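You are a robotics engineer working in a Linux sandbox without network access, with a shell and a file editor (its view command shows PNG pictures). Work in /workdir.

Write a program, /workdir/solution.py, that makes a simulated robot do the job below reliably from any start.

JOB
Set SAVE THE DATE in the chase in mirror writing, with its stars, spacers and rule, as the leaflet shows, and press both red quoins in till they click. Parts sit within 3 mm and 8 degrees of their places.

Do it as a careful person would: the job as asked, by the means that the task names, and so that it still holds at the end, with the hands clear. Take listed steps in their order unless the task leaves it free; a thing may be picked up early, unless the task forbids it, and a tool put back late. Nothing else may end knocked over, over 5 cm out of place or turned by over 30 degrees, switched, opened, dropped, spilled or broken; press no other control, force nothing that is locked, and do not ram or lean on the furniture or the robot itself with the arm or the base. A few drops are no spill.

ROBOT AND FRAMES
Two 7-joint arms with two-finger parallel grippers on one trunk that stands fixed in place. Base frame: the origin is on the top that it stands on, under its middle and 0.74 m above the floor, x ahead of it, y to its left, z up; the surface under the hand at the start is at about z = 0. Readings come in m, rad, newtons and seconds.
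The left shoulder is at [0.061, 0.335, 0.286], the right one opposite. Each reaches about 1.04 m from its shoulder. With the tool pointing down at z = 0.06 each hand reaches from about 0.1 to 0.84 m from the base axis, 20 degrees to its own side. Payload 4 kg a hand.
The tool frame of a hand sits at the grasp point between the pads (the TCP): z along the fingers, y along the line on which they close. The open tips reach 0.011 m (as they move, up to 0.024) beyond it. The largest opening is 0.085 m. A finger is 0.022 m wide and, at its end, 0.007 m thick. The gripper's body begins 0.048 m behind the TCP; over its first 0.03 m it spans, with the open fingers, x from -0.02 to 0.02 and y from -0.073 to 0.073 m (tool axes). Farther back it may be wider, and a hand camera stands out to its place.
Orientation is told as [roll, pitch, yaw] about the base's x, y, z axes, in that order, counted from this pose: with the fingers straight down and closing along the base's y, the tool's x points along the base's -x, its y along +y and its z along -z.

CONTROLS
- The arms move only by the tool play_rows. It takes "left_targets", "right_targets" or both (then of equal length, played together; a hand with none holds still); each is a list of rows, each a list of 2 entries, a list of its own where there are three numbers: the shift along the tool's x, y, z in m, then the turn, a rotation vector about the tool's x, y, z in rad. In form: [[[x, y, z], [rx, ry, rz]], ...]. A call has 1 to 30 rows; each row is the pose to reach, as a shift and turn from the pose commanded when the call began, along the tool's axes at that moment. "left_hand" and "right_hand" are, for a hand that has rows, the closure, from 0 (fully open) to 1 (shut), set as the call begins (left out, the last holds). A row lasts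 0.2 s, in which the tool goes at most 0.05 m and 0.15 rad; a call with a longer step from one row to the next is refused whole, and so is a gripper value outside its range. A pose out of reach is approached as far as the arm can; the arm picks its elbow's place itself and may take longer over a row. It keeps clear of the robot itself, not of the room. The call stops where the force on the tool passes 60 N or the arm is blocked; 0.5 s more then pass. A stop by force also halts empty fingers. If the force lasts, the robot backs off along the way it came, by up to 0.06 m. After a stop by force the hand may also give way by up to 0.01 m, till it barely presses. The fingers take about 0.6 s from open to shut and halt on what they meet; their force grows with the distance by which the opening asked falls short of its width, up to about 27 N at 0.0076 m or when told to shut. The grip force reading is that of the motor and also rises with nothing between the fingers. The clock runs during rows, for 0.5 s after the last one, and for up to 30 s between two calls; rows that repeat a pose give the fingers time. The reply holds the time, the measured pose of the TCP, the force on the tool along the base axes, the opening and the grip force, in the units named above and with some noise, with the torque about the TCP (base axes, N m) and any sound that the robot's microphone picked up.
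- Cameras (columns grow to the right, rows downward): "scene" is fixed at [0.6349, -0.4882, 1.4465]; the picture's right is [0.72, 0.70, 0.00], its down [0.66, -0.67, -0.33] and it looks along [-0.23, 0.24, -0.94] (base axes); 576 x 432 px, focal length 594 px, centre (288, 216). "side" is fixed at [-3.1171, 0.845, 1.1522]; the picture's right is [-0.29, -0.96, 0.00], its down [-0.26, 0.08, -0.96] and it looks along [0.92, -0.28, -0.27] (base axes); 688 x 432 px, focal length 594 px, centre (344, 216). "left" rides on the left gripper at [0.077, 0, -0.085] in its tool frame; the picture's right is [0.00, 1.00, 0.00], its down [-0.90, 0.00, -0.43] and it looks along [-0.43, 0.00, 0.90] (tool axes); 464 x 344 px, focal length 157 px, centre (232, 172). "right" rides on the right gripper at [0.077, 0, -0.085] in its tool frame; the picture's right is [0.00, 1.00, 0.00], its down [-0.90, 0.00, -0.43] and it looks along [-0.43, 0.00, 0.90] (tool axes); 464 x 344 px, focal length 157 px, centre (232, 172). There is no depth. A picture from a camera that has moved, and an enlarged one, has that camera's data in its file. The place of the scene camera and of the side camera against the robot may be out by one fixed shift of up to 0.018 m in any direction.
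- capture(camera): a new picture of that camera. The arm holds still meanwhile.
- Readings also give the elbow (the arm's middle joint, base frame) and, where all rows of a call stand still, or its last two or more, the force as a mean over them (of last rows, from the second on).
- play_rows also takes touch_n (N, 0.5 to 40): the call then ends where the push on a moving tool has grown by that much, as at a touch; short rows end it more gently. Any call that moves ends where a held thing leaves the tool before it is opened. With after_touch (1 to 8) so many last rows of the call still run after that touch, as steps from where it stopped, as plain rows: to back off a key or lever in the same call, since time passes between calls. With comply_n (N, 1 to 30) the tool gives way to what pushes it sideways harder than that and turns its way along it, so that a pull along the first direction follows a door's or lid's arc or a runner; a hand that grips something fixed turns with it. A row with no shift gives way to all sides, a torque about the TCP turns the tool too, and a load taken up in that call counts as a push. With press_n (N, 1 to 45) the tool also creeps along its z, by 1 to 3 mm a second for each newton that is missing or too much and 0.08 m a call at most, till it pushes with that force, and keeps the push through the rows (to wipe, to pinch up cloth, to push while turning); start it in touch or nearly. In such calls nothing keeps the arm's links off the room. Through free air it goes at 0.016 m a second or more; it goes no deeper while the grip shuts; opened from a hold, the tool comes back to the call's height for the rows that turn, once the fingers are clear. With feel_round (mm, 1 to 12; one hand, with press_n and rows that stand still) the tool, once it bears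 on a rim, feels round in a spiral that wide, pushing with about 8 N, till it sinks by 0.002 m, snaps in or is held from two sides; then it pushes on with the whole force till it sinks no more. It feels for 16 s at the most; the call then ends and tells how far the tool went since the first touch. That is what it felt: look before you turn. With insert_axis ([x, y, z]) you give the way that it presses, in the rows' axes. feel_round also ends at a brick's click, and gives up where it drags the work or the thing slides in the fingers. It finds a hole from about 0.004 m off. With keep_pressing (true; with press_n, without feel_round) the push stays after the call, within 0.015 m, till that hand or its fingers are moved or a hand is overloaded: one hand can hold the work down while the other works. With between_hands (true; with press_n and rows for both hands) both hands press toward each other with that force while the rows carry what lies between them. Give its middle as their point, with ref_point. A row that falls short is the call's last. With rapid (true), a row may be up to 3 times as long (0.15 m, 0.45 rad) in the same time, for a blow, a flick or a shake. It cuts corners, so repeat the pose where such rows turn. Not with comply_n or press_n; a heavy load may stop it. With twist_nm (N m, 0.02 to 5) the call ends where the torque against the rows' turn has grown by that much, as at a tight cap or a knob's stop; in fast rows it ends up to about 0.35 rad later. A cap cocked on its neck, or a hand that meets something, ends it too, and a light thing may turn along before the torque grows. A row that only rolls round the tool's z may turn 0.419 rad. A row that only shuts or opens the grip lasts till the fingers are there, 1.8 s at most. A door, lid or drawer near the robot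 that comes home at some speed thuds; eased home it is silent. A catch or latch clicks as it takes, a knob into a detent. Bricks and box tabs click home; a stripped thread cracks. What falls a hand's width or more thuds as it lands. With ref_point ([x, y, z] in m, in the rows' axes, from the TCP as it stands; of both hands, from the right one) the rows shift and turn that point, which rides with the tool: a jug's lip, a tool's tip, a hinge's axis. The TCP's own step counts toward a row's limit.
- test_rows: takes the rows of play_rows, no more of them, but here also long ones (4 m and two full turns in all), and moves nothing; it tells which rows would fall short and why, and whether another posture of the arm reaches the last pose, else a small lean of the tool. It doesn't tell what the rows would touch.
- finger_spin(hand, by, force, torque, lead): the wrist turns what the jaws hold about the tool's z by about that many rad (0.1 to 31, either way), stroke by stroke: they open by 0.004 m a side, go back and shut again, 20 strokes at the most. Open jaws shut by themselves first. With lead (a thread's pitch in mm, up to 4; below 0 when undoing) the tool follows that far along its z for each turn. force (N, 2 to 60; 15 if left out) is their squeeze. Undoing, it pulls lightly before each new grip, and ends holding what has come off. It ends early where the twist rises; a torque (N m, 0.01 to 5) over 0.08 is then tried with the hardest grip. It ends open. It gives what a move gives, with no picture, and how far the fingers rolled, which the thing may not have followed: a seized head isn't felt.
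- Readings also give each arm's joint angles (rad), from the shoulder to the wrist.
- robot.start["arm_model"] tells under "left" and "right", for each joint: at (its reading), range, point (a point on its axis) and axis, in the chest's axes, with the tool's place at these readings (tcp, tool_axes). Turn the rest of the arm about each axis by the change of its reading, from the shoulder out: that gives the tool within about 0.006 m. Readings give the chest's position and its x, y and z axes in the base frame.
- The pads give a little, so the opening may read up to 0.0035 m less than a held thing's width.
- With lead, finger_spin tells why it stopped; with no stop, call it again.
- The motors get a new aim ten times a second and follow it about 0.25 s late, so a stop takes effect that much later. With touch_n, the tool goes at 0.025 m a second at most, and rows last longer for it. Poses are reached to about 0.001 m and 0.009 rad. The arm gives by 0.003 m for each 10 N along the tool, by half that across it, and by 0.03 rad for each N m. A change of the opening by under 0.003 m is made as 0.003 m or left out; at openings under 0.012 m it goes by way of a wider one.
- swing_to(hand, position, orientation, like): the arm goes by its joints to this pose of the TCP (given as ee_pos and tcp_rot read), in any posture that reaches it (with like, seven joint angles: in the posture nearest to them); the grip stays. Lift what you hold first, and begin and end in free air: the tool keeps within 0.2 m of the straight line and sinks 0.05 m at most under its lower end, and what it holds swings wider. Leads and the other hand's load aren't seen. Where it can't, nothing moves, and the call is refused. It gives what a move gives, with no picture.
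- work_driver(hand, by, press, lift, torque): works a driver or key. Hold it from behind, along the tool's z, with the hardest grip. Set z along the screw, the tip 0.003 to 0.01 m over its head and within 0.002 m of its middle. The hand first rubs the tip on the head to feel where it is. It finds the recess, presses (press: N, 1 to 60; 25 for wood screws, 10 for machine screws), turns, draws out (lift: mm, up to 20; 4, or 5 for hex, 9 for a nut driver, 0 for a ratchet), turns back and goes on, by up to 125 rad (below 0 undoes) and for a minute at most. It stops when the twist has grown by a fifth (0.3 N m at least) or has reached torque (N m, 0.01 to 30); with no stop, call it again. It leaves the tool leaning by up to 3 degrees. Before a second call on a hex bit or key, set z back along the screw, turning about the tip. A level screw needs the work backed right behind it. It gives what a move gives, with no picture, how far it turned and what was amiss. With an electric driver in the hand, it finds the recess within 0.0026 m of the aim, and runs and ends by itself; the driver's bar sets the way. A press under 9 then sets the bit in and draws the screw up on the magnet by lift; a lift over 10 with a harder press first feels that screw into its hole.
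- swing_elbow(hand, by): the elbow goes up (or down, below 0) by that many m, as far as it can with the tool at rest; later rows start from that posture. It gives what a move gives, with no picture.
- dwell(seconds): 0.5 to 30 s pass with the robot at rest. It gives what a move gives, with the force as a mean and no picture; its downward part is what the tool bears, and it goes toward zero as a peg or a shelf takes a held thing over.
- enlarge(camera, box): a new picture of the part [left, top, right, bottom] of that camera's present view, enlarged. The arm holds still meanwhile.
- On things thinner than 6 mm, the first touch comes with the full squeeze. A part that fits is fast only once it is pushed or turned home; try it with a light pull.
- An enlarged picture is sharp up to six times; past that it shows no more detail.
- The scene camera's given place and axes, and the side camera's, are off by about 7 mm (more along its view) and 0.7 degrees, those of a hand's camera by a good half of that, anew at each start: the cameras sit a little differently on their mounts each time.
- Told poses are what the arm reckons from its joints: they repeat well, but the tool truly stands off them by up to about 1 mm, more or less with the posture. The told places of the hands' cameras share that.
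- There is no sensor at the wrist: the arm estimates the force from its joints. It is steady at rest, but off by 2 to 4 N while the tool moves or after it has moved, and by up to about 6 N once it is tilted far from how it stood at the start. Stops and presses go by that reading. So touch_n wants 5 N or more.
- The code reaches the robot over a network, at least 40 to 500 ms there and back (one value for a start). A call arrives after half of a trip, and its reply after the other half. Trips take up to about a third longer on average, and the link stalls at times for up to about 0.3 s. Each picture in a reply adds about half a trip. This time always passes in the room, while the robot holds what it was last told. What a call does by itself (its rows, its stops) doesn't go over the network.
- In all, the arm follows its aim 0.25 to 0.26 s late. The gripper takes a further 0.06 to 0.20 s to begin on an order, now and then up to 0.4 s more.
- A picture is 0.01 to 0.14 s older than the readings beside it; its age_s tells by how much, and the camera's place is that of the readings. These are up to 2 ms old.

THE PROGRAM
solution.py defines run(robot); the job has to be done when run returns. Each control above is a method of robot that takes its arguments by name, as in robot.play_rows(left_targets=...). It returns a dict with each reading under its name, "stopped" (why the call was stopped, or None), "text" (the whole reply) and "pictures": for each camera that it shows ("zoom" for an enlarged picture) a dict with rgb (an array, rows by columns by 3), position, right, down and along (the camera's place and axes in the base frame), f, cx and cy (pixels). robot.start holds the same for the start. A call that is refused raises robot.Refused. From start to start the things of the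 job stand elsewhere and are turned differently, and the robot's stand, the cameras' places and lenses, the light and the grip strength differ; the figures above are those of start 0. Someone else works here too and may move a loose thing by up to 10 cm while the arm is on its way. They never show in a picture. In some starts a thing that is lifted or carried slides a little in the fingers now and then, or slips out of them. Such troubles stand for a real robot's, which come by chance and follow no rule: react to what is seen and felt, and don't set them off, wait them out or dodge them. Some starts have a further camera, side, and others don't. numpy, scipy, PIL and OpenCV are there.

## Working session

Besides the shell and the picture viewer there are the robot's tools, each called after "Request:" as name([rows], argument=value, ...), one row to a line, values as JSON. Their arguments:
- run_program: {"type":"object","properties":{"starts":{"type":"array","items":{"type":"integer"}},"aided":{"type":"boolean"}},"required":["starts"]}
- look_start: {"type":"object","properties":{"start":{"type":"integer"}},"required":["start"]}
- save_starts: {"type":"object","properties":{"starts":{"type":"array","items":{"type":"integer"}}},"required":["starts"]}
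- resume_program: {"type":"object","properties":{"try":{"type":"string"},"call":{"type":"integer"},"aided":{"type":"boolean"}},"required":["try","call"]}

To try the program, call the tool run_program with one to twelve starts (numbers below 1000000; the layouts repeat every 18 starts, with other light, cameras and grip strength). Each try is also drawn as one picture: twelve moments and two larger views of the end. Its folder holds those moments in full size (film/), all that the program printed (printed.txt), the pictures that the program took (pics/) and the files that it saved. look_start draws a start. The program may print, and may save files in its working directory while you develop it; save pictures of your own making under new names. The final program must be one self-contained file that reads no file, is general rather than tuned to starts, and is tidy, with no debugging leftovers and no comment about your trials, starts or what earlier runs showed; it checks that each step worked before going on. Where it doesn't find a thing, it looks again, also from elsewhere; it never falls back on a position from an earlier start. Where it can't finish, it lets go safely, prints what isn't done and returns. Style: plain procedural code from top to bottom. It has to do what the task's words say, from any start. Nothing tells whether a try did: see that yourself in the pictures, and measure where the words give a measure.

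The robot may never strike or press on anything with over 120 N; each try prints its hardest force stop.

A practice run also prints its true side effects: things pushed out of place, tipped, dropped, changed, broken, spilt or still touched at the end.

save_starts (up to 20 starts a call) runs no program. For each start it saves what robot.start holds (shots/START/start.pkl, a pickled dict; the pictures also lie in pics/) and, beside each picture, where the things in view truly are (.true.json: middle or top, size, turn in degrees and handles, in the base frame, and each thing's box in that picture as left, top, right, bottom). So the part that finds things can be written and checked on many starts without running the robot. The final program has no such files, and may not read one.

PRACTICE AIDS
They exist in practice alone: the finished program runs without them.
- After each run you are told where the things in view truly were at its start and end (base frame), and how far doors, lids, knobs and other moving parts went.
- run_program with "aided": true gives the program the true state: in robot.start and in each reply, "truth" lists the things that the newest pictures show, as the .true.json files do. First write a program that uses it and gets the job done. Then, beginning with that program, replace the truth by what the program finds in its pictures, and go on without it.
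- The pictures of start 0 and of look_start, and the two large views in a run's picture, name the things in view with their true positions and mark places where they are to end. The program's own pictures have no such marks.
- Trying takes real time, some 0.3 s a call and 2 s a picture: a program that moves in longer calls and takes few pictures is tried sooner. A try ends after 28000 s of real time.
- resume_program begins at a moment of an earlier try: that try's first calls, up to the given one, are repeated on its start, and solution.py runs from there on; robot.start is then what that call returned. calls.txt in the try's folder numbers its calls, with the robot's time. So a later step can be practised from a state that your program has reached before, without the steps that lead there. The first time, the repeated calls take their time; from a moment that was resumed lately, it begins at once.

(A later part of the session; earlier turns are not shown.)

View /workdir/v/a.png

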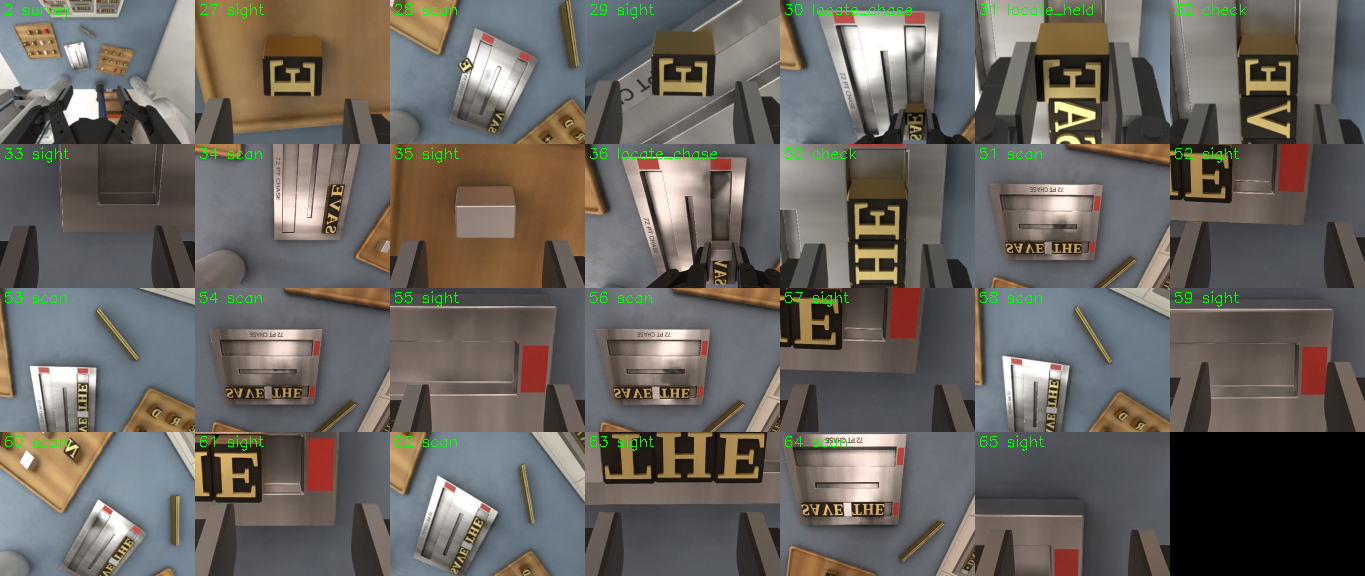

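```bash
cd /workdir && wc -l src/*.py && cat src/a_head.py src/b_see.py
```

```text
  125 src/a_head.py
  351 src/b_see.py
   76 src/c_reach.py
  298 src/d_move.py
  115 src/e_plan.py
  240 src/f_job.py
 1205 total
"""Sets SAVE THE DATE in the chase, lays the rule and presses both quoins in.

Lengths are in metres and poses are 4 x 4 matrices. The frame of a part lies in the middle of
the top of its body, with x along the row, y toward the head of the letter and z up. The frame
of the chase lies in the middle of its top, with the red marks toward -x.
"""
import math
from functools import lru_cache
from itertools import product
from types import SimpleNamespace

import cv2
import numpy as np
from scipy import ndimage
from scipy.optimize import least_squares
from scipy.spatial.transform import Rotation

# The forme as the leaflet shows it: each row from its closed end to its red mark.
ROWS = ((0.042, ("S", "A", "V", "E", "spacer", "T", "H", "E")),
        (-0.042, ("spacer", "star", "D", "A", "T", "E", "star", "spacer")))

WIDTH = {"S": 0.0158, "A": 0.0227, "V": 0.0232, "E": 0.0197, "T": 0.0208, "H": 0.0238,
         "D": 0.0213, "R": 0.0230, "N": 0.0223, "O": 0.0221, "star": 0.0226,
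         "spacer": 0.0160, "quoin": 0.0160, "rule": 0.1200}
DEPTH = dict.fromkeys(WIDTH, 0.0254) | {"rule": 0.0080}
BODY = 0.0205
RELIEF = 0.0025
RULE_STRIPES = 0.117
PLAIN = ("spacer", "quoin", "rule")
SYMMETRIC = ("H", "O", "star") + PLAIN

# Outlines of the raised faces as seen from above, in tenths of a millimetre.
GLYPHS = {
@@GLYPHS@@    "rule": "-585,8 585,8 585,28 -585,28 / -585,-28 585,-28 585,-8 -585,-8",
}

CHASE_SIZE = (0.210, 0.144)
CHASE_TOP = 0.018
CHASE_BEVEL = 0.0013
CHANNEL_FLOOR = 0.008
CHANNEL_END = 0.0898
RED_MARK = (-0.0973, 0.0113, 0.0239)
TRAY_FLOOR = 0.005
TABLE_COLOUR = np.array([0.74, 0.86, 1.0])

# The robot.
SIDE = {"left": 1, "right": -1}
SHOULDER = {hand: np.array([0.06, 0.33 * side, 0.286]) for hand, side in SIDE.items()}
UPPER_ARM, FOREARM, WRIST_TO_TCP = 0.421, 0.3145, 0.3095
NEAREST_WRIST, FARTHEST_WRIST = 0.243, 0.712
CAMERA = np.array([0.077, 0.0, -0.085])
TIP = 0.0243
PAD = 0.011
FULL_OPENING = 0.085
DOWN = np.diag([-1.0, 1.0, -1.0, 1.0])
BITE = 0.008
CARRY_HEIGHT = 0.045
HALF_TURN = np.diag([-1.0, -1.0, 1.0, 1.0])


class Mishap(Exception):
    """A step did not work out and has to be tried afresh."""


class Stuck(Exception):
    """The job cannot go on."""


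# ---------------------------------------------------------------------------------- geometry

def pose(position=(0, 0, 0), yaw=0.0, pitch=0.0, roll=0.0):
    (cy, cp, cr), (sy, sp, sr) = ([f(a) for a in (yaw, pitch, roll)] for f in (math.cos, math.sin))
    return np.array([[cy * cp, cy * sp * sr - sy * cr, cy * sp * cr + sy * sr, position[0]],
                     [sy * cp, sy * sp * sr + cy * cr, sy * sp * cr - cy * sr, position[1]],
                     [-sp, cp * sr, cp * cr, position[2]],
                     [0, 0, 0, 1]])


def tool_pose(position, yaw=0.0, pitch=0.0, roll=0.0):
    return pose(position, yaw, pitch, roll) @ DOWN


def angles(tool):
    """The yaw, pitch and roll of a tool pose."""
    matrix = tool @ DOWN
    return heading(matrix), math.asin(-matrix[2, 0]), math.atan2(matrix[2, 1], matrix[2, 2])


def twisted(matrix, change):
    """The pose after a shift and a rotation vector, both along its own axes."""
    step = np.eye(4)
    step[:3, :3] = cv2.Rodrigues(np.array(change[3:6], float))[0]
    step[:3, 3] = change[:3]
    return matrix @ step


def raised(matrix, height):
    return pose((0, 0, height)) @ matrix


def apply(matrix, points):
    return np.asarray(points) @ matrix[:3, :3].T + matrix[:3, 3]


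def heading(matrix):
    return np.arctan2(matrix[1, 0], matrix[0, 0])


def wrap(angle):
    return (angle + np.pi) % (2 * np.pi) - np.pi


def apart(a, b):
    """The distance of two poses over the table."""
    return np.linalg.norm(a[:2, 3] - b[:2, 3])


def rectangle(width, depth, x=0.0, y=0.0):
    return np.array([[-1, -1], [1, -1], [1, 1], [-1, 1]]) * [width / 2, depth / 2] + [x, y]


def disc(radius):
    return cv2.getStructuringElement(cv2.MORPH_ELLIPSE, (2 * radius + 1, 2 * radius + 1))


# ---------------------------------------------------------------------------------- pictures

def make_view(picture, mount, gains):
    """A picture with the pose of its camera, corrected by mount, and its colours balanced."""
    u, _, v = np.linalg.svd(np.stack([picture[k] for k in ("right", "down", "along")], axis=1))
    told = np.eye(4)
    told[:3, :3], told[:3, 3] = u @ v, picture["position"]
    return SimpleNamespace(told=told, pose=told @ mount, f=picture["f"], shades={},
                           centre=np.array([picture["cx"], picture["cy"]]) - 0.5,
                           rgb=(picture["rgb"] * gains).astype(np.float32))


def project(view, points):
    local = (np.asarray(points) - view.pose[:3, 3]) @ view.pose[:3, :3]
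    return view.centre + view.f * local[..., :2] / np.maximum(local[..., 2:], 1e-3)


def sample(image, pixels, outside=np.nan):
    pixels = np.clip(pixels, -10, 5000).astype(np.float32)
    return cv2.remap(image, pixels[..., 0], pixels[..., 1], cv2.INTER_LINEAR,
                     borderMode=cv2.BORDER_CONSTANT, borderValue=(outside,) * 3)


def grid(frame, columns, rows, pitch):
    """The points of a plan about a frame: columns go along its x, rows against its y."""
    j, i = np.meshgrid(np.arange(columns) - (columns - 1) / 2, np.arange(rows) - (rows - 1) / 2)
    return apply(frame, np.stack([j, -i, 0 * j], axis=-1) * pitch)


def shade_of(rgb, name):
    """A grey picture in which the named surface is brighter than what surrounds it."""
    r, g, b = np.moveaxis(rgb, -1, 0)
    if name == "gold":
        return g * g / 255
    if name == "face":
        return -16 * np.sqrt(r)
    if name == "spacer":
        return np.minimum(r, b) - 0.5 * np.abs(r - b)
    if name == "quoin":
        return np.maximum(r - 1.5 * g, 0)
    if name == "mark":
        return r - g
    return -2 * np.abs(b - r)


def shade(view, name):
    if name not in view.shades:
        view.shades[name] = cv2.GaussianBlur(shade_of(view.rgb, name), (0, 0), 0.7)
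    return view.shades[name]


def surfaces(rgb):
    """Masks of what has the colour of the table, of wood and of bare metal."""
    r, g, b = np.moveaxis(rgb, -1, 0)
    blue = (b - r) / (b + r + 1)
    wood = (blue < -0.18) & (g > 0.55 * r) & (g < 0.87 * r)
    return (blue > 0.1) & (b > 30), wood, np.abs(blue) < 0.08


def colour_gains(view):
    """The gains that give the table its true colour."""
    points = grid(pose((0.3, 0, 0)), 50, 100, 0.008)
    colours = sample(view.rgb, project(view, points)).reshape(-1, 3)
    colours = colours[colours.min(axis=1) > 40]
    blue = colours[:, 2] / colours[:, 0]
    gains = TABLE_COLOUR / np.median(colours[blue > np.percentile(blue, 70)], axis=0)
    return gains / gains.mean()


# ------------------------------------------------------------------------------ edge fitting

def glyph(kind):
    return [np.array([corner.split(",") for corner in loop.split()], float) / 1e4
            for loop in GLYPHS[kind].split("/")]


def edges(name, loops, z, spacing):
    """Points with their tangents along outlines that have the named surface on their left."""
    points, tangents = [], []
    for loop in loops:
        for a, b in zip(loop, np.roll(loop, -1, axis=0)):
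            length = np.linalg.norm(b - a)
            count = max(int(length / spacing), int(length > 0.0012))
            for share in (np.arange(count) + 1) / (count + 1):
                points.append([*(a + share * (b - a)), z])
                tangents.append([*((b - a) / length), 0])
    return name, np.array(points), np.array(tangents)


@lru_cache(None)
def outline(kind):
    if kind == "chase":
        marks = [rectangle(*RED_MARK[1:], RED_MARK[0], y) for y, _ in ROWS]
        return [edges("metal", [rectangle(*CHASE_SIZE)], -CHASE_BEVEL, 0.002),
                edges("mark", marks, 0, 0.002)]
    if kind == "rule":
        ends = [np.array([loop[k], loop[k + 1]]) for loop in glyph(kind) for k in (1, -1)]
        name, points, tangents = edges("gold", ends, RELIEF, 0.0003)
        outward = points[:, 0] * tangents[:, 1] > 0
        return [edges("gold", glyph(kind), RELIEF, 0.003), (name, points[outward], tangents[outward])]
    if kind in GLYPHS:
        face = rectangle(WIDTH[kind], DEPTH[kind])
        return [edges("gold", glyph(kind), RELIEF, 0.0008), edges("face", [face], 0, 0.002)]
    return [edges(kind, [rectangle(WIDTH[kind] - 0.0004, DEPTH[kind] - 0.0004)], 0, 0.0008)]


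def match_edges(view, kind, place, reach):
    """For each point of the outline in view, the best edge within reach of it in the picture."""
    found = []
    steps = np.linspace(-1, 1, 41)
    for name, points, tangents in outline(kind):
        world = apply(place, points)
        pixels = project(view, world)
        along = project(view, apply(place, points + 1e-4 * tangents)) - pixels
        normals = np.stack([-along[:, 1], along[:, 0]], axis=1)
        normals /= np.linalg.norm(normals, axis=1, keepdims=True) + 1e-12
        scale = np.linalg.norm(world - view.pose[:3, 3], axis=1) / view.f
        span = np.maximum(reach / scale, 1.5)
        line = pixels[:, None] + (span[:, None] * steps)[..., None] * normals[:, None]
        fall = (sample(shade(view, name), line - 0.6 * normals[:, None])
                - sample(shade(view, name), line + 0.6 * normals[:, None]))
        seen = np.isfinite(fall).all(axis=1)
        fall = np.nan_to_num(fall)
        best = np.argmax(fall * (1 - 0.4 * steps ** 2), axis=1)
        rows = np.arange(len(best))
        strength = fall[rows, best]
        near = np.abs(steps - steps[best, None]) * span[:, None] < 1.0
        weight = np.maximum(fall - 0.6 * strength[:, None], 0) * near + 1e-9
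        offset = span * (weight @ steps) / weight.sum(axis=1)
        typical = np.percentile(strength[seen], 75) if seen.any() else 0
        good = (strength > max(5, 0.2 * typical)) & (best > 0) & (best < len(steps) - 1)
        found.append([x[seen] for x in (points, pixels + offset[:, None] * normals, normals, scale, good)])
    return [np.concatenate(column) for column in zip(*found)]


def fit(view, kind, place, free=(0, 1, 5), reaches=(0.002, 0.001, 0.0007)):
    """Moves a pose along the free ones of its six axes till its outline lies on the picture's
    edges. Gives the pose and the share of the whole outline that was found there."""
    total = sum(len(points) for _, points, _ in outline(kind))
    axes = np.eye(6)[list(free)]
    for reach in reaches:
        points, targets, normals, scale, good = match_edges(view, kind, place, reach)
        if good.sum() < 12:
            return place, 0.0

        def misses(trial):
            return ((project(view, apply(trial, points)) - targets) * normals).sum(axis=1) * scale

        for _ in range(4):
            miss = misses(place)
            slopes = np.stack([(misses(twisted(place, 1e-5 * a)) - miss) / 1e-5 for a in axes], axis=1)
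            weighted = slopes.T * good / (1 + (miss / (0.25 * reach)) ** 2)
            damping = np.diag(np.where(np.array(free) < 3, 1e-2, 1e-6))
            place = twisted(place, -np.linalg.solve(weighted @ slopes + damping, weighted @ miss) @ axes)
    close = np.abs(misses(place)) < np.maximum(0.0003, 0.5 * scale)
    return place, (good & close).sum() / total


# ---------------------------------------------------------------------------- finding things

PLAN_PITCH = 0.0008
PATCH = 43


@lru_cache(None)
def templates(name):
    """Plan views of the tops of the parts with the named surface, in steps of five degrees."""
    kinds = [k for k in GLYPHS if k != "rule"] if name == "gold" else [name]
    labels, values, masks = [], [], []

    def drawn(loops, yaw):
        canvas = np.zeros((4 * PATCH, 4 * PATCH), np.float32)
        turned = [loop @ pose(yaw=yaw)[:2, :2].T * [1, -1] for loop in loops]
        corners = [np.round(16 * (4 * loop / PLAN_PITCH + 2 * PATCH - 0.5)) for loop in turned]
        cv2.fillPoly(canvas, [loop.astype(np.int32) for loop in corners], 1.0, shift=4)
        return cv2.resize(canvas, (PATCH, PATCH), interpolation=cv2.INTER_AREA)

    for kind in kinds:
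        rim = 0.0 if kind in GLYPHS else 0.006
        loops = glyph(kind) if kind in GLYPHS else [rectangle(WIDTH[kind], DEPTH[kind])]
        for yaw in np.radians(np.arange(0, 180 if kind in SYMMETRIC else 360, 5)):
            mask = drawn([rectangle(WIDTH[kind] + rim, DEPTH[kind] + rim)], yaw).ravel() > 0.9
            value = cv2.GaussianBlur(drawn(loops, yaw), (0, 0), 0.7).ravel()
            value = (value - value[mask].mean()) * mask
            labels.append((kind, yaw))
            values.append(value / np.linalg.norm(value))
            masks.append(mask)
    return labels, np.array(values, np.float32), np.array(masks, np.float32)


def recognise(view, name, point):
    """The part with the named surface whose top best matches the picture near a point."""
    labels, values, masks = templates(name)
    slack = 7
    points = grid(pose(point), PATCH + 2 * slack, PATCH + 2 * slack, PLAN_PITCH)
    plan = sample(shade(view, name), project(view, points), 0)
    windows = np.lib.stride_tricks.sliding_window_view(plan - plan.mean(), (PATCH, PATCH))
    windows = windows.reshape(-1, PATCH * PATCH)
    spread = (windows ** 2) @ masks.T - (windows @ masks.T) ** 2 / masks.sum(axis=1)
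    scores = windows @ values.T / np.sqrt(np.maximum(spread, 0) + 9 * masks.sum(axis=1))
    window, best = np.unravel_index(np.argmax(scores), scores.shape)
    i, j = divmod(window, 2 * slack + 1)
    kind, yaw = labels[best]
    middle = points[i + PATCH // 2, j + PATCH // 2] - [0, 0, RELIEF * (kind in GLYPHS)]
    return kind, pose(middle, yaw), scores.max()


def on_chase(chase, point):
    return np.all(np.abs(apply(np.linalg.inv(chase), point)[..., :2]) < np.array(CHASE_SIZE) / 2, axis=-1)


def ground_under(view, point, chase):
    """The height of the tray, table or chase that a part seen at this point stands on."""
    if chase is not None and on_chase(chase, point):
        x, y, _ = np.abs(apply(np.linalg.inv(chase), point))
        return CHANNEL_FLOOR if abs(y - ROWS[0][0]) < 0.008 and x < CHANNEL_END else CHASE_TOP
    turns = np.linspace(0, 2 * np.pi, 48, endpoint=False)
    ring = np.stack([np.cos(turns), np.sin(turns), 0 * turns], axis=1)
    around = np.array([[point[0], point[1], 0.012] + radius * ring for radius in (0.024, 0.030)])
    table, wood, _ = surfaces(sample(view.rgb, project(view, around)))
    if (table | wood).mean() < 0.25:
        return None
    return TRAY_FLOOR if wood.sum() > 1.3 * table.sum() else 0.0


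def at_height(view, point, z):
    """The point at height z on the same line of sight."""
    eye = view.pose[:3, 3]
    return eye + (point - eye) * (z - eye[2]) / (point[2] - eye[2])


def find_blocks(view, middle, radius, chase=None):
    """All upright letters, stars, spacers and quoins within a square about the middle."""
    size = 2 * int(radius / PLAN_PITCH) + PATCH
    points = grid(pose((middle[0], middle[1], TRAY_FLOOR + BODY)), size, size, PLAN_PITCH)
    plan = sample(cv2.GaussianBlur(view.rgb, (0, 0), 0.7), project(view, points))
    if np.isnan(plan).all():
        return []
    r, g, b = np.moveaxis(plan, -1, 0)
    level = np.nanmedian(np.maximum(r, b))
    strokes = cv2.morphologyEx(np.log(np.nan_to_num(g, nan=level) + 10), cv2.MORPH_TOPHAT, disc(6))
    pale = (np.abs(b - r) < 0.09 * (b + r)) & (b > 0.5 * level)
    red = (r > 2 * g) & (r > 2 * b) & (r > 0.3 * level)
    evidence = {"gold": 12 * np.maximum(strokes - 0.3, 0) * (g > b), "spacer": pale,
                "quoin": red * np.nan_to_num(r) / np.percentile(r[red], 90) if red.any() else red}
    blocks = []
    for name, weight in evidence.items():
        smooth = cv2.GaussianBlur(weight.astype(np.float32), (0, 0), 8)
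        wide = cv2.GaussianBlur(weight.astype(np.float32), (0, 0), 20)
        peaks = (smooth == ndimage.maximum_filter(smooth, 17)) & (smooth - wide > 0.12)
        for point in points[peaks]:
            ground = ground_under(view, point, chase)
            if ground is None:
                continue
            seen = at_height(view, point, ground + BODY + RELIEF * (name == "gold"))
            kind, place, likeness = recognise(view, name, seen)
            if likeness < 0.6:
                continue
            turns = (0, np.pi / 2) if kind == "star" else (0, np.pi) if kind == "S" else (0,)
            place, support = max((fit(view, kind, place @ pose(yaw=turn)) for turn in turns),
                                 key=lambda result: result[1])
            if support > 0.55:
                blocks.append(SimpleNamespace(kind=kind, pose=place, score=likeness + support))
    blocks.sort(key=lambda block: -block.score)
    return [a for k, a in enumerate(blocks) if all(apart(a.pose, b.pose) > 0.013 for b in blocks[:k])]


MAP_PITCH = 0.004
MAP_FRAME = pose((0.34, 0, 0))
MAP_POINTS = grid(MAP_FRAME, 221, 381, MAP_PITCH)


def map_view(view, z):
    return sample(view.rgb, project(view, MAP_POINTS + [0, 0, z]))


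def find_trays(view):
    table, wood, _ = surfaces(map_view(view, TRAY_FLOOR))
    wood = cv2.morphologyEx(wood.astype(np.uint8), cv2.MORPH_OPEN, disc(1))
    labels, count = ndimage.label(ndimage.binary_fill_holes(cv2.morphologyEx(wood, cv2.MORPH_CLOSE, disc(3))))
    trays = []
    for patch in (labels == k + 1 for k in range(count)):
        border = cv2.dilate(patch.astype(np.uint8), disc(5)).astype(bool) & ~patch
        if patch.sum() * MAP_PITCH ** 2 > 0.015 and table[border].mean() > 0.3:
            trays.append(SimpleNamespace(middle=MAP_POINTS[patch].mean(axis=0), area=patch))
    return trays


def find_chase(view):
    """The pose of the chase from a view of most of it, or None."""
    plan = map_view(view, CHASE_TOP)
    table, wood, metal = surfaces(plan)
    evidence = metal.astype(np.float32) - (table | wood)
    redness = np.nan_to_num(np.clip((plan[..., 0] - plan[..., 1]) / (plan[..., 0] + 1) - 0.3, 0, 0.2)) * 5
    local = grid(np.eye(4), 81, 81, MAP_PITCH)
    guesses = []
    for yaw in np.radians(np.arange(0, 360, 4)):
        x, y, _ = np.moveaxis(apply(pose(yaw=-yaw), local), -1, 0)
        beyond = np.maximum(np.abs(x) - CHASE_SIZE[0] / 2, np.abs(y) - CHASE_SIZE[1] / 2)
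        body, border = (beyond < 0) & (beyond > -0.016), (beyond > 0) & (beyond < 0.016)
        marks = (np.abs(x - RED_MARK[0]) < 0.006) & (np.abs(np.abs(y) - ROWS[0][0]) < 0.012)
        score = (cv2.filter2D(evidence, -1, body / body.sum() - border / border.sum())
                 + cv2.filter2D(redness.astype(np.float32), -1, 0.6 * marks / marks.sum()))
        guesses.append((score.max(), yaw, MAP_POINTS.reshape(-1, 3)[np.argmax(score)]))
    score, yaw, middle = max(guesses, key=lambda guess: guess[0])
    if score < 1.0:
        return None
    place, _ = fit(view, "chase", pose(middle + [0, 0, CHASE_TOP], yaw), reaches=(0.008, 0.004, 0.002))
    turned = place @ pose(yaw=np.pi)
    marks = np.array([[[RED_MARK[0], y + side, 0] for y, _ in ROWS] for side in (-0.006, 0, 0.006)])
    red = [np.mean(sample(shade(view, "mark"), project(view, apply(p, marks)), 0)) for p in (place, turned)]
    if abs(red[0] - red[1]) < 15:
        return None
    return place if red[0] > red[1] else turned


def find_rule(view, middle=(0.32, 0.0), size=(0.6, 1.3)):
    """The rough pose of the rule: the brass bar that has the blue table on both sides."""
    pitch = 0.002
    points = grid(pose((*middle, BODY + RELIEF)), int(size[0] / pitch), int(size[1] / pitch), pitch)
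    plan = sample(view.rgb, project(view, points))
    r, g, b = np.moveaxis(plan, -1, 0)
    table, wood, _ = surfaces(plan)
    trays = cv2.morphologyEx(wood.astype(np.uint8), cv2.MORPH_CLOSE, disc(9))
    trays = cv2.dilate(cv2.morphologyEx(trays, cv2.MORPH_OPEN, disc(14)), disc(6)) > 0
    brass = (g - b > 0.08 * (g + b)) & (g > 0.7 * r) & ~trays
    labels, count = ndimage.label(cv2.dilate(brass.astype(np.uint8), disc(1)))
    bars = []
    for k in np.flatnonzero(np.bincount(labels[brass], minlength=count + 1) > 60):
        patch = (labels == k) & brass
        spots = points[patch][:, :2]
        centre = np.average(spots, axis=0, weights=g[patch] ** 4)
        axes = np.linalg.svd(spots - spots.mean(axis=0), full_matrices=False)[2]
        length, width = np.ptp(spots @ axes.T, axis=0)
        border = (cv2.dilate(patch.astype(np.uint8), disc(7)) > cv2.dilate(patch.astype(np.uint8), disc(3)))
        if 0.09 < length < 0.15 and width < 0.04 and table[border].mean() > 0.4:
            bars.append((table[border].mean(), pose((*centre, BODY), np.arctan2(axes[0, 1], axes[0, 0]))))
    return max(bars, key=lambda bar: bar[0])[1] if bars else None


def fit_rule(view, place, free=(0, 1, 5)):
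    """Fits the rule from a rough pose: first across it, then by the end that is nearer the camera."""
    place, _ = fit(view, "rule", place, (1, 5), (0.0015, 0.001))
    near = np.sign(apply(np.linalg.inv(place), view.pose[:3, 3])[0])
    shifts = np.arange(-0.03, 0.03, 0.0002)
    stripes = [[(near * (RULE_STRIPES / 2 + shift), y, RELIEF) for shift in shifts] for y in (-0.0018, 0.0018)]
    profile = sample(shade(view, "gold"), project(view, apply(place, stripes))).mean(axis=0)
    fall = np.nan_to_num(-ndimage.gaussian_filter1d(profile, 3, order=1))
    return fit(view, "rule", place @ pose((near * shifts[np.argmax(fall)], 0, 0)), free, (0.001, 0.0007))
```

```bash
cd /workdir && cat src/c_reach.py src/d_move.py
```

```text
# ------------------------------------------------------------------------------------- reach

def wrist_offset(hand, tool):
    return tool[:3, 3] - WRIST_TO_TCP * tool[:3, 2] - SHOULDER[hand]


def posture(hand, tool):
    """The joint angles that put a hand at a pose with the elbow up, or as near as they can."""
    x, y, z = wrist_offset(hand, tool)
    bend = (x * x + y * y + z * z - UPPER_ARM ** 2 - FOREARM ** 2) / (2 * UPPER_ARM * FOREARM)
    elbow = math.acos(min(max(bend, -1), 1))
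    azimuth = math.atan2(y, x)
    shoulder = (math.atan2(math.hypot(x, y), z)
                - math.atan2(FOREARM * math.sin(elbow), UPPER_ARM + FOREARM * math.cos(elbow)))
    rest = pose(yaw=azimuth, pitch=shoulder + elbow)[:3, :3].T @ tool[:3, :3] * [-1, -1, 1]
    side = SIDE[hand]
    return [-side * azimuth, shoulder, 0.0, elbow, side * math.atan2(rest[1, 2], rest[0, 2]),
            math.acos(min(max(rest[2, 2], -1), 1)), side * math.atan2(rest[2, 1], -rest[2, 0])]


def twist(hand, tool):
    """How far the camera is turned from pointing away from the arm's own base."""
    x, y, _ = tool[:3, 3] - SHOULDER[hand]
    return wrap(angles(tool)[0] + np.pi - math.atan2(y, x))


def facing(hand, position, turn, pitch=0.0, roll=0.0):
    """The tool pose at a position that has the given twist."""
    x, y, _ = np.array(position) - SHOULDER[hand]
    return tool_pose(position, math.atan2(y, x) + turn - np.pi, pitch, roll)


def strain(hand, tool):
    """How awkward a pose is for an arm: zero with room to spare, infinite where it cannot be held."""
    span = np.linalg.norm(wrist_offset(hand, tool))
    if not NEAREST_WRIST < span < FARTHEST_WRIST:
        return np.inf
    joints = posture(hand, tool)
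    roll = max(abs(joints[6]), abs(twist(hand, tool)))
    camera = apply(tool, CAMERA)
    gap = min(math.dist(point[:2], base[:2]) for point in (camera, tool[:2, 3]) for base in SHOULDER.values())
    if roll > 2.8 or joints[5] > 1.95 or abs(joints[4]) > 2.2 or gap < 0.115:
        return np.inf
    return (2 * max(roll - 1.8, 0) ** 2 + 20 * max(span - 0.66, 0) + 30 * max(0.26 - span, 0)
            + 10 * max(0.16 - gap, 0))


def within_reach(hand, tool, margin=-0.004):
    """The pose, moved toward or away from the arm's base as far as its reach demands."""
    offset = wrist_offset(hand, tool)
    radius = np.linalg.norm(offset[:2])
    near, far = (math.sqrt(max(span ** 2 - offset[2] ** 2, 0.2 ** 2))
                 for span in (NEAREST_WRIST + margin, FARTHEST_WRIST - margin))
    return pose([*offset[:2] * (np.clip(radius, near, far) / radius - 1), 0]) @ tool


def glide(hand, start, goal, step):
    """Poses in steps from start to goal, turning the way that keeps the last joint in range."""
    ends = np.array([[*tool[:3, 3], twist(hand, tool), *angles(tool)[1:]] for tool in (start, goal)])
    count = 1
    while True:
        poses = [within_reach(hand, facing(hand, between[:3], *between[3:]))
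                 for between in np.linspace(*ends, count + 1)[1:-1]] + [goal]
        rows = np.array([row(a, b) for a, b in zip([start] + poses, poses)])
        excess = (np.linalg.norm(rows, axis=2) / [step, 0.135]).max()
        if excess <= 1 or count > 200:
            return poses
        count = max(count + 1, int(count * excess))


def row(start, goal):
    """The shift and the turn that lead from one pose to another, along the axes of the first."""
    change = np.linalg.inv(start) @ goal
    return [change[:3, 3].tolist(), Rotation.from_matrix(change[:3, :3]).as_rotvec().tolist()]


# ------------------------------------------------------------------------------------ moving

def note(world, reply):
    """Keeps the readings of a reply."""
    world.readings = reply
    for hand in SIDE:
        roll, pitch, yaw = reply[f"{hand}_tcp_rot"]
        world.tools[hand] = tool_pose(reply[f"{hand}_ee_pos"], yaw, pitch, roll)
    return reply


def tool_of(world):
    return world.tools[world.hand]


def reading(world, name):
    return world.readings[f"{world.hand}_{name}"]


def play(world, poses, opening=None, **options):
    """Leads the working hand through the poses. Gives the reason if it was stopped."""
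    if opening is not None:
        options[f"{world.hand}_hand"] = 1 - opening / FULL_OPENING
    options[f"{world.hand}_targets"] = [row(tool_of(world), goal) for goal in poses]
    return note(world, world.robot.play_rows(**options))["stopped"]


def move(world, goal, step=0.04, opening=None):
    """Goes straight to a pose through free air."""
    while True:
        poses = glide(world.hand, tool_of(world), goal, step)
        batch = poses[:20]
        stopped = play(world, batch + batch[-1:], opening)
        shift, turn = np.linalg.norm(row(tool_of(world), batch[-1]), axis=1)
        if stopped or shift > 0.006 or turn > 0.05:
            raise Mishap(stopped or "the arm falls short")
        if len(poses) == len(batch):
            return


def feel(world, goal, force, step=0.004):
    """Goes slowly toward a pose close by. Tells whether a touch ended the move."""
    poses = glide(world.hand, tool_of(world), goal, max(step, math.dist(tool_of(world)[:3, 3], goal[:3, 3]) / 25))
    return play(world, poses, touch_n=force) is not None


def set_fingers(world, opening):
    play(world, [tool_of(world)] * 2, opening)
    return reading(world, "grip_width")


def room_at(world, points):
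    """How far points are from the edge of the open ground; below zero beyond it."""
    local = (np.asarray(points)[..., :2] - MAP_POINTS[0, 0, :2]) * [1, -1] / MAP_PITCH
    j, i = np.moveaxis(np.clip(np.round(local).astype(int), 0, np.array(world.room.shape[::-1]) - 1), -1, 0)
    return world.room[i, j]


def intrusion(world, tool):
    """How far the fingers or the camera come too close to what stands round the open ground."""
    return max(0.05 - room_at(world, tool[:3, 3]), 0.02 - room_at(world, apply(tool, CAMERA)), 0)


def route(world, goal):
    """The poses to head for: the goal, after a detour if the straight way intrudes anywhere."""
    hand, start = world.hand, tool_of(world)

    def cost(goals):
        poses = [tool for a, b in zip([start] + goals, goals) for tool in glide(hand, a, b, 0.04)]
        return max(intrusion(world, tool) for tool in poses) + 0.0002 * len(poses)

    if cost([goal]) < max(intrusion(world, start), intrusion(world, goal)) + 0.015:
        return [goal]
    z = max(start[2, 3], goal[2, 3])
    spots = MAP_POINTS[::15, ::15][world.room[::15, ::15] > 0.08]
    detours = [facing(hand, (x, y, z), twist(hand, end)) for x, y, _ in spots for end in (start, goal)]
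    return min([[goal]] + [[via, goal] for via in detours if strain(hand, via) < np.inf], key=cost)


def swing(world, goal):
    """Goes by the joints to a pose high above the table, ending with the elbow up."""
    yaw, pitch, roll = angles(goal)
    reply = note(world, world.robot.swing_to(hand=world.hand, position=goal[:3, 3].tolist(),
                                             orientation=[roll, pitch, yaw], like=posture(world.hand, goal)))
    if reply["stopped"]:
        raise Stuck(reply["stopped"])


def above(hand, tool):
    """A pose well above another, from which the arm can swing clear of everything."""
    offset = tool[:2, 3] - SHOULDER[hand][:2]
    radius = np.linalg.norm(offset)
    x, y = SHOULDER[hand][:2] + offset * np.clip(radius, 0.34, 0.52) / radius
    return facing(hand, (x, y, 0.32), np.clip(twist(hand, tool), -2.4, 2.4))


def roll_to(world, turn):
    """Turns the hand about its own axis to a given twist."""
    start = tool_of(world)
    while abs(change := twist(world.hand, tool_of(world)) - turn) > 0.3:
        rolls = np.linspace(0, np.clip(change, -2.8, 2.8), 9)[1:]
        if play(world, [tool_of(world) @ pose(yaw=roll) for roll in rolls]) or np.allclose(tool_of(world), start, atol=0.1):
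            return
        start = tool_of(world)


def parking(hand, turn):
    return facing(hand, (0.35, 0.25 * SIDE[hand], 0.48), np.clip(turn, -2.4, 2.4))


def park(world):
    if world.hand is not None:
        if tool_of(world)[2, 3] < 0.3:
            move(world, above(world.hand, tool_of(world)))
        swing(world, parking(world.hand, twist(world.hand, tool_of(world))))
        world.hand = None


def bring_in(world, hand, goal):
    """Swings a hand from its parking place to a high pose, once the other one is parked."""
    park(world)
    world.hand = hand
    roll_to(world, twist(hand, goal))
    swing(world, goal)


def travel(world, hand, goal, step=0.04, opening=None):
    """Brings a hand to a pose above the work, with the other one out of the way."""
    if world.hand != hand:
        bring_in(world, hand, above(hand, goal))
    for waypoint in route(world, goal):
        move(world, waypoint, step, opening)
    sag = SHOULDER[hand][2] + UPPER_ARM * math.cos(posture(hand, goal)[1]) - reading(world, "elbow")[2]
    print(f"   travel {hand} {np.round(goal[:3, 3], 3)} sag {sag:.3f} q {reading(world, 'joint angles')}")  #D
    if sag > 0.03:
        note(world, world.robot.swing_elbow(hand=hand, by=float(sag)))


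# ----------------------------------------------------------------------------------- looking

def look(world, points=None):
    """A view by the working hand's camera, enlarged to the given points."""
    hand, camera = world.hand, world.cameras[world.hand]
    if points is None:
        picture = world.robot.capture(camera=hand)["pictures"][hand]
    else:
        camera.pose = tool_of(world) @ camera.on_tool @ camera.mount
        pixels = np.clip(project(camera, points), 0, camera.size)
        low, high = pixels.min(axis=0), pixels.max(axis=0)
        size = camera.size * max(*(high - low) / camera.size, 1 / 6)
        corner = np.clip((low + high - size) / 2, 0, camera.size - size)
        box = np.round([*corner, *(corner + size)]).astype(int).tolist()
        picture = world.robot.enlarge(camera=hand, box=box)["pictures"]["zoom"]
    return make_view(picture, camera.mount, camera.gains)


def corners(place, width, depth):
    return apply(place, np.c_[rectangle(width, depth), np.zeros(4)])


def remember(world, parts):
    """Takes newly seen parts into the list of loose ones, in place of what was thought to be there."""
    for part in parts:
        if any(apart(part.pose, world.chase @ place.pose) < 0.008 for place in world.done):
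            continue
        former = [old for old in world.loose if apart(old.pose, part.pose) < 0.013]
        if part.kind in SYMMETRIC:
            # A part that looks the same both ways up is taken to stand as it did, or as the letters by it.
            like = ([old for old in former if old.kind == part.kind]
                    or [other for other in parts + world.loose
                        if other.kind not in SYMMETRIC and apart(other.pose, part.pose) < 0.15])
            if sum(other.pose[:2, 0] @ part.pose[:2, 0] for other in like) < 0:
                part.pose = part.pose @ HALF_TURN
        world.loose = [old for old in world.loose if all(old is not gone for gone in former)] + [part]


def forget(world, place):
    world.loose = [part for part in world.loose if apart(part.pose, place) > 0.005]


def calibrate(world, hand, tray):
    """Works out how a hand's camera sits on it, from views of a tray at several turns and heights."""
    camera = world.cameras[hand]
    views, spots, sights = [], [], []
    sense = np.copysign(1, twist(hand, world.tools[hand]))
    for turn, aside, z in ((1.5, 0, 0.19), (0.7, 0.05, 0.10), (0, -0.07, 0.17), (0, 0.07, 0.17),
                           (-0.7, -0.05, 0.10), (-1.5, 0, 0.19)):
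        tool = facing(hand, (*tray[:2], z), sense * turn) @ pose((-0.04, aside, 0))
        travel(world, hand, within_reach(hand, tool, margin=0.03), opening=FULL_OPENING)
        views.append(look(world, corners(pose(tray), 1.2 * z, 1.2 * z)))
        for block in find_blocks(views[-1], tray, 0.16, world.chase):
            middle = block.pose[:3, 3]
            known = [k for k, spot in enumerate(spots) if math.dist(spot, middle) < 0.025]
            sights.append((views[-1], known[0] if known else len(spots), project(views[-1], middle)))
            spots += [] if known else [middle]
    if len(sights) - len(spots) < 8:
        return False

    def misses(unknowns):
        mount = twisted(np.eye(4), unknowns[:6])
        for view in views:
            view.pose = view.told @ mount
        points = np.c_[unknowns[6:].reshape(-1, 2), np.array(spots)[:, 2]]
        errors = [(project(view, points[k]) - pixel) * view.pose[2, 3] / view.f for view, k, pixel in sights]
        return np.r_[np.ravel(errors), 0.03 * unknowns[:6]]

    result = least_squares(misses, np.r_[np.zeros(6), np.array(spots)[:, :2].ravel()],
                           loss="cauchy", f_scale=0.0005, x_scale=0.001)
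    print(f"calibrated {hand} {np.round(result.x[:6] * 1000, 2)} median {np.median(np.abs(result.fun)) * 1000:.3f} sights {len(sights)} spots {len(spots)}")  #D
    if np.median(np.abs(misses(result.x))) > 0.0005:
        return False
    camera.mount = twisted(np.eye(4), result.x[:6])
    for view in views:
        remember(world, find_blocks(view, tray, 0.16, world.chase))
    return True


def map_ground(world, table):
    """Maps how far each point lies inside the open ground, and inside bare table or a tray's floor."""
    chase = on_chase(world.chase, MAP_POINTS)
    trays = np.any([tray.area for tray in world.trays], axis=0)
    ground = cv2.morphologyEx((table | chase | trays).astype(np.uint8), cv2.MORPH_CLOSE, disc(7))
    labels, _ = ndimage.label(cv2.morphologyEx(ground, cv2.MORPH_OPEN, disc(3)))
    ground = labels == labels[chase].max()
    inside = ndimage.distance_transform_edt
    world.room = MAP_PITCH * (inside(ground) - inside(~ground))
    world.floors = {0.0: MAP_PITCH * inside(table & ground & ~trays), TRAY_FLOOR: MAP_PITCH * inside(trays) - 0.01}


def raise_hands(world):
    """Lifts both hands clear, parks them elbow up and balances their cameras' colours."""
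    for hand in sorted(SIDE, key=lambda hand: -SIDE[hand] * world.tools[hand][1, 3]):
        world.hand = hand
        start = tool_of(world)
        play(world, [raised(start, z) for z in np.linspace(0, max(0.38 - start[2, 3], 0), 9)[1:]], FULL_OPENING)
        note(world, world.robot.swing_elbow(hand=hand, by=0.3))
        swing(world, parking(hand, -1.3 * SIDE[hand]))
        world.cameras[hand].gains = colour_gains(look(world))
    world.hand = None


def lookouts():
    return [(hand, tool_pose((x, y, 0.44), np.pi)) for hand, x, y in
            (("left", 0.31, 0.03), ("right", 0.31, -0.06), ("left", 0.24, -0.04), ("right", 0.40, 0.02))]


def survey(world):
    """Finds the chase, the trays and the rule from above, and calibrates both cameras."""
    table = np.zeros(MAP_POINTS.shape[:2], bool)
    for hand, tool in lookouts():
        bring_in(world, hand, tool)
        view = look(world)
        table |= surfaces(map_view(view, 0))[0]
        world.trays += [new for new in find_trays(view) if all(math.dist(new.middle, old.middle) > 0.1 for old in world.trays)]
        world.chase = find_chase(view) if world.chase is None else world.chase
        rule = find_rule(view)
        if world.chase is not None and rule is not None:
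            remember(world, [SimpleNamespace(kind="rule", pose=rule)])
        if world.chase is not None and len(world.trays) > 1:
            break
    if world.chase is None or not world.trays:
        raise Stuck("the chase or the trays are nowhere to be seen")
    map_ground(world, table)
    print("chase", np.round(world.chase[:3, 3], 4), np.degrees(heading(world.chase)), "trays", [np.round(t.middle, 3) for t in world.trays], "rule", rule if rule is None else np.round(rule[:3, 3], 3))  #D

    for hand in sorted(SIDE, key=lambda hand: hand != world.hand):
        trays = sorted(world.trays, key=lambda tray: math.dist(tray.middle, SHOULDER[hand]))
        if not any(calibrate(world, hand, tray.middle) for tray in trays + trays):
            raise Stuck(f"the {hand} camera does not show the blocks clearly")
    print("loose", " ".join(f"{p.kind}({p.pose[0, 3]:.3f},{p.pose[1, 3]:.3f},{np.degrees(heading(p.pose)):.0f})" for p in world.loose))  #D


def scan(world, point):
    """Looks over the ground round a point from above and notes the parts on it."""
    hand = min(SIDE, key=lambda hand: abs(math.dist(point[:2], SHOULDER[hand][:2]) - 0.4) + 0.1 * (hand != world.hand))
    turn = np.clip(twist(hand, world.tools[hand]), -2.2, 2.2)
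    tool = facing(hand, (*point[:2], 0.21), turn) @ pose((-0.06, 0, 0))
    travel(world, hand, within_reach(hand, tool, margin=0.03), opening=FULL_OPENING)
    view = look(world, corners(pose((*point[:2], BODY)), 0.24, 0.24))
    rule = find_rule(view, point[:2], (0.4, 0.4))
    remember(world, find_blocks(view, point, 0.15, world.chase))
    if rule is not None:
        world.loose = [part for part in world.loose if part.kind != "rule"]
        remember(world, [SimpleNamespace(kind="rule", pose=rule)])


def search(world, kind, near):
    """Scans the open ground, nearest first, until a loose part of a kind is known."""
    points = list(MAP_POINTS[10::35, 10::35][world.room[10::35, 10::35] > 0.05])
    points += [tray.middle for tray in world.trays] + [world.chase[:3, 3]]
    for point in sorted(points, key=lambda point: math.dist(point[:2], near[:2])):
        if any(part.kind == kind for part in world.loose):
            return
        scan(world, point)
    if not any(part.kind == kind for part in world.loose):
        raise Stuck(f"no {kind} is to be found")
```

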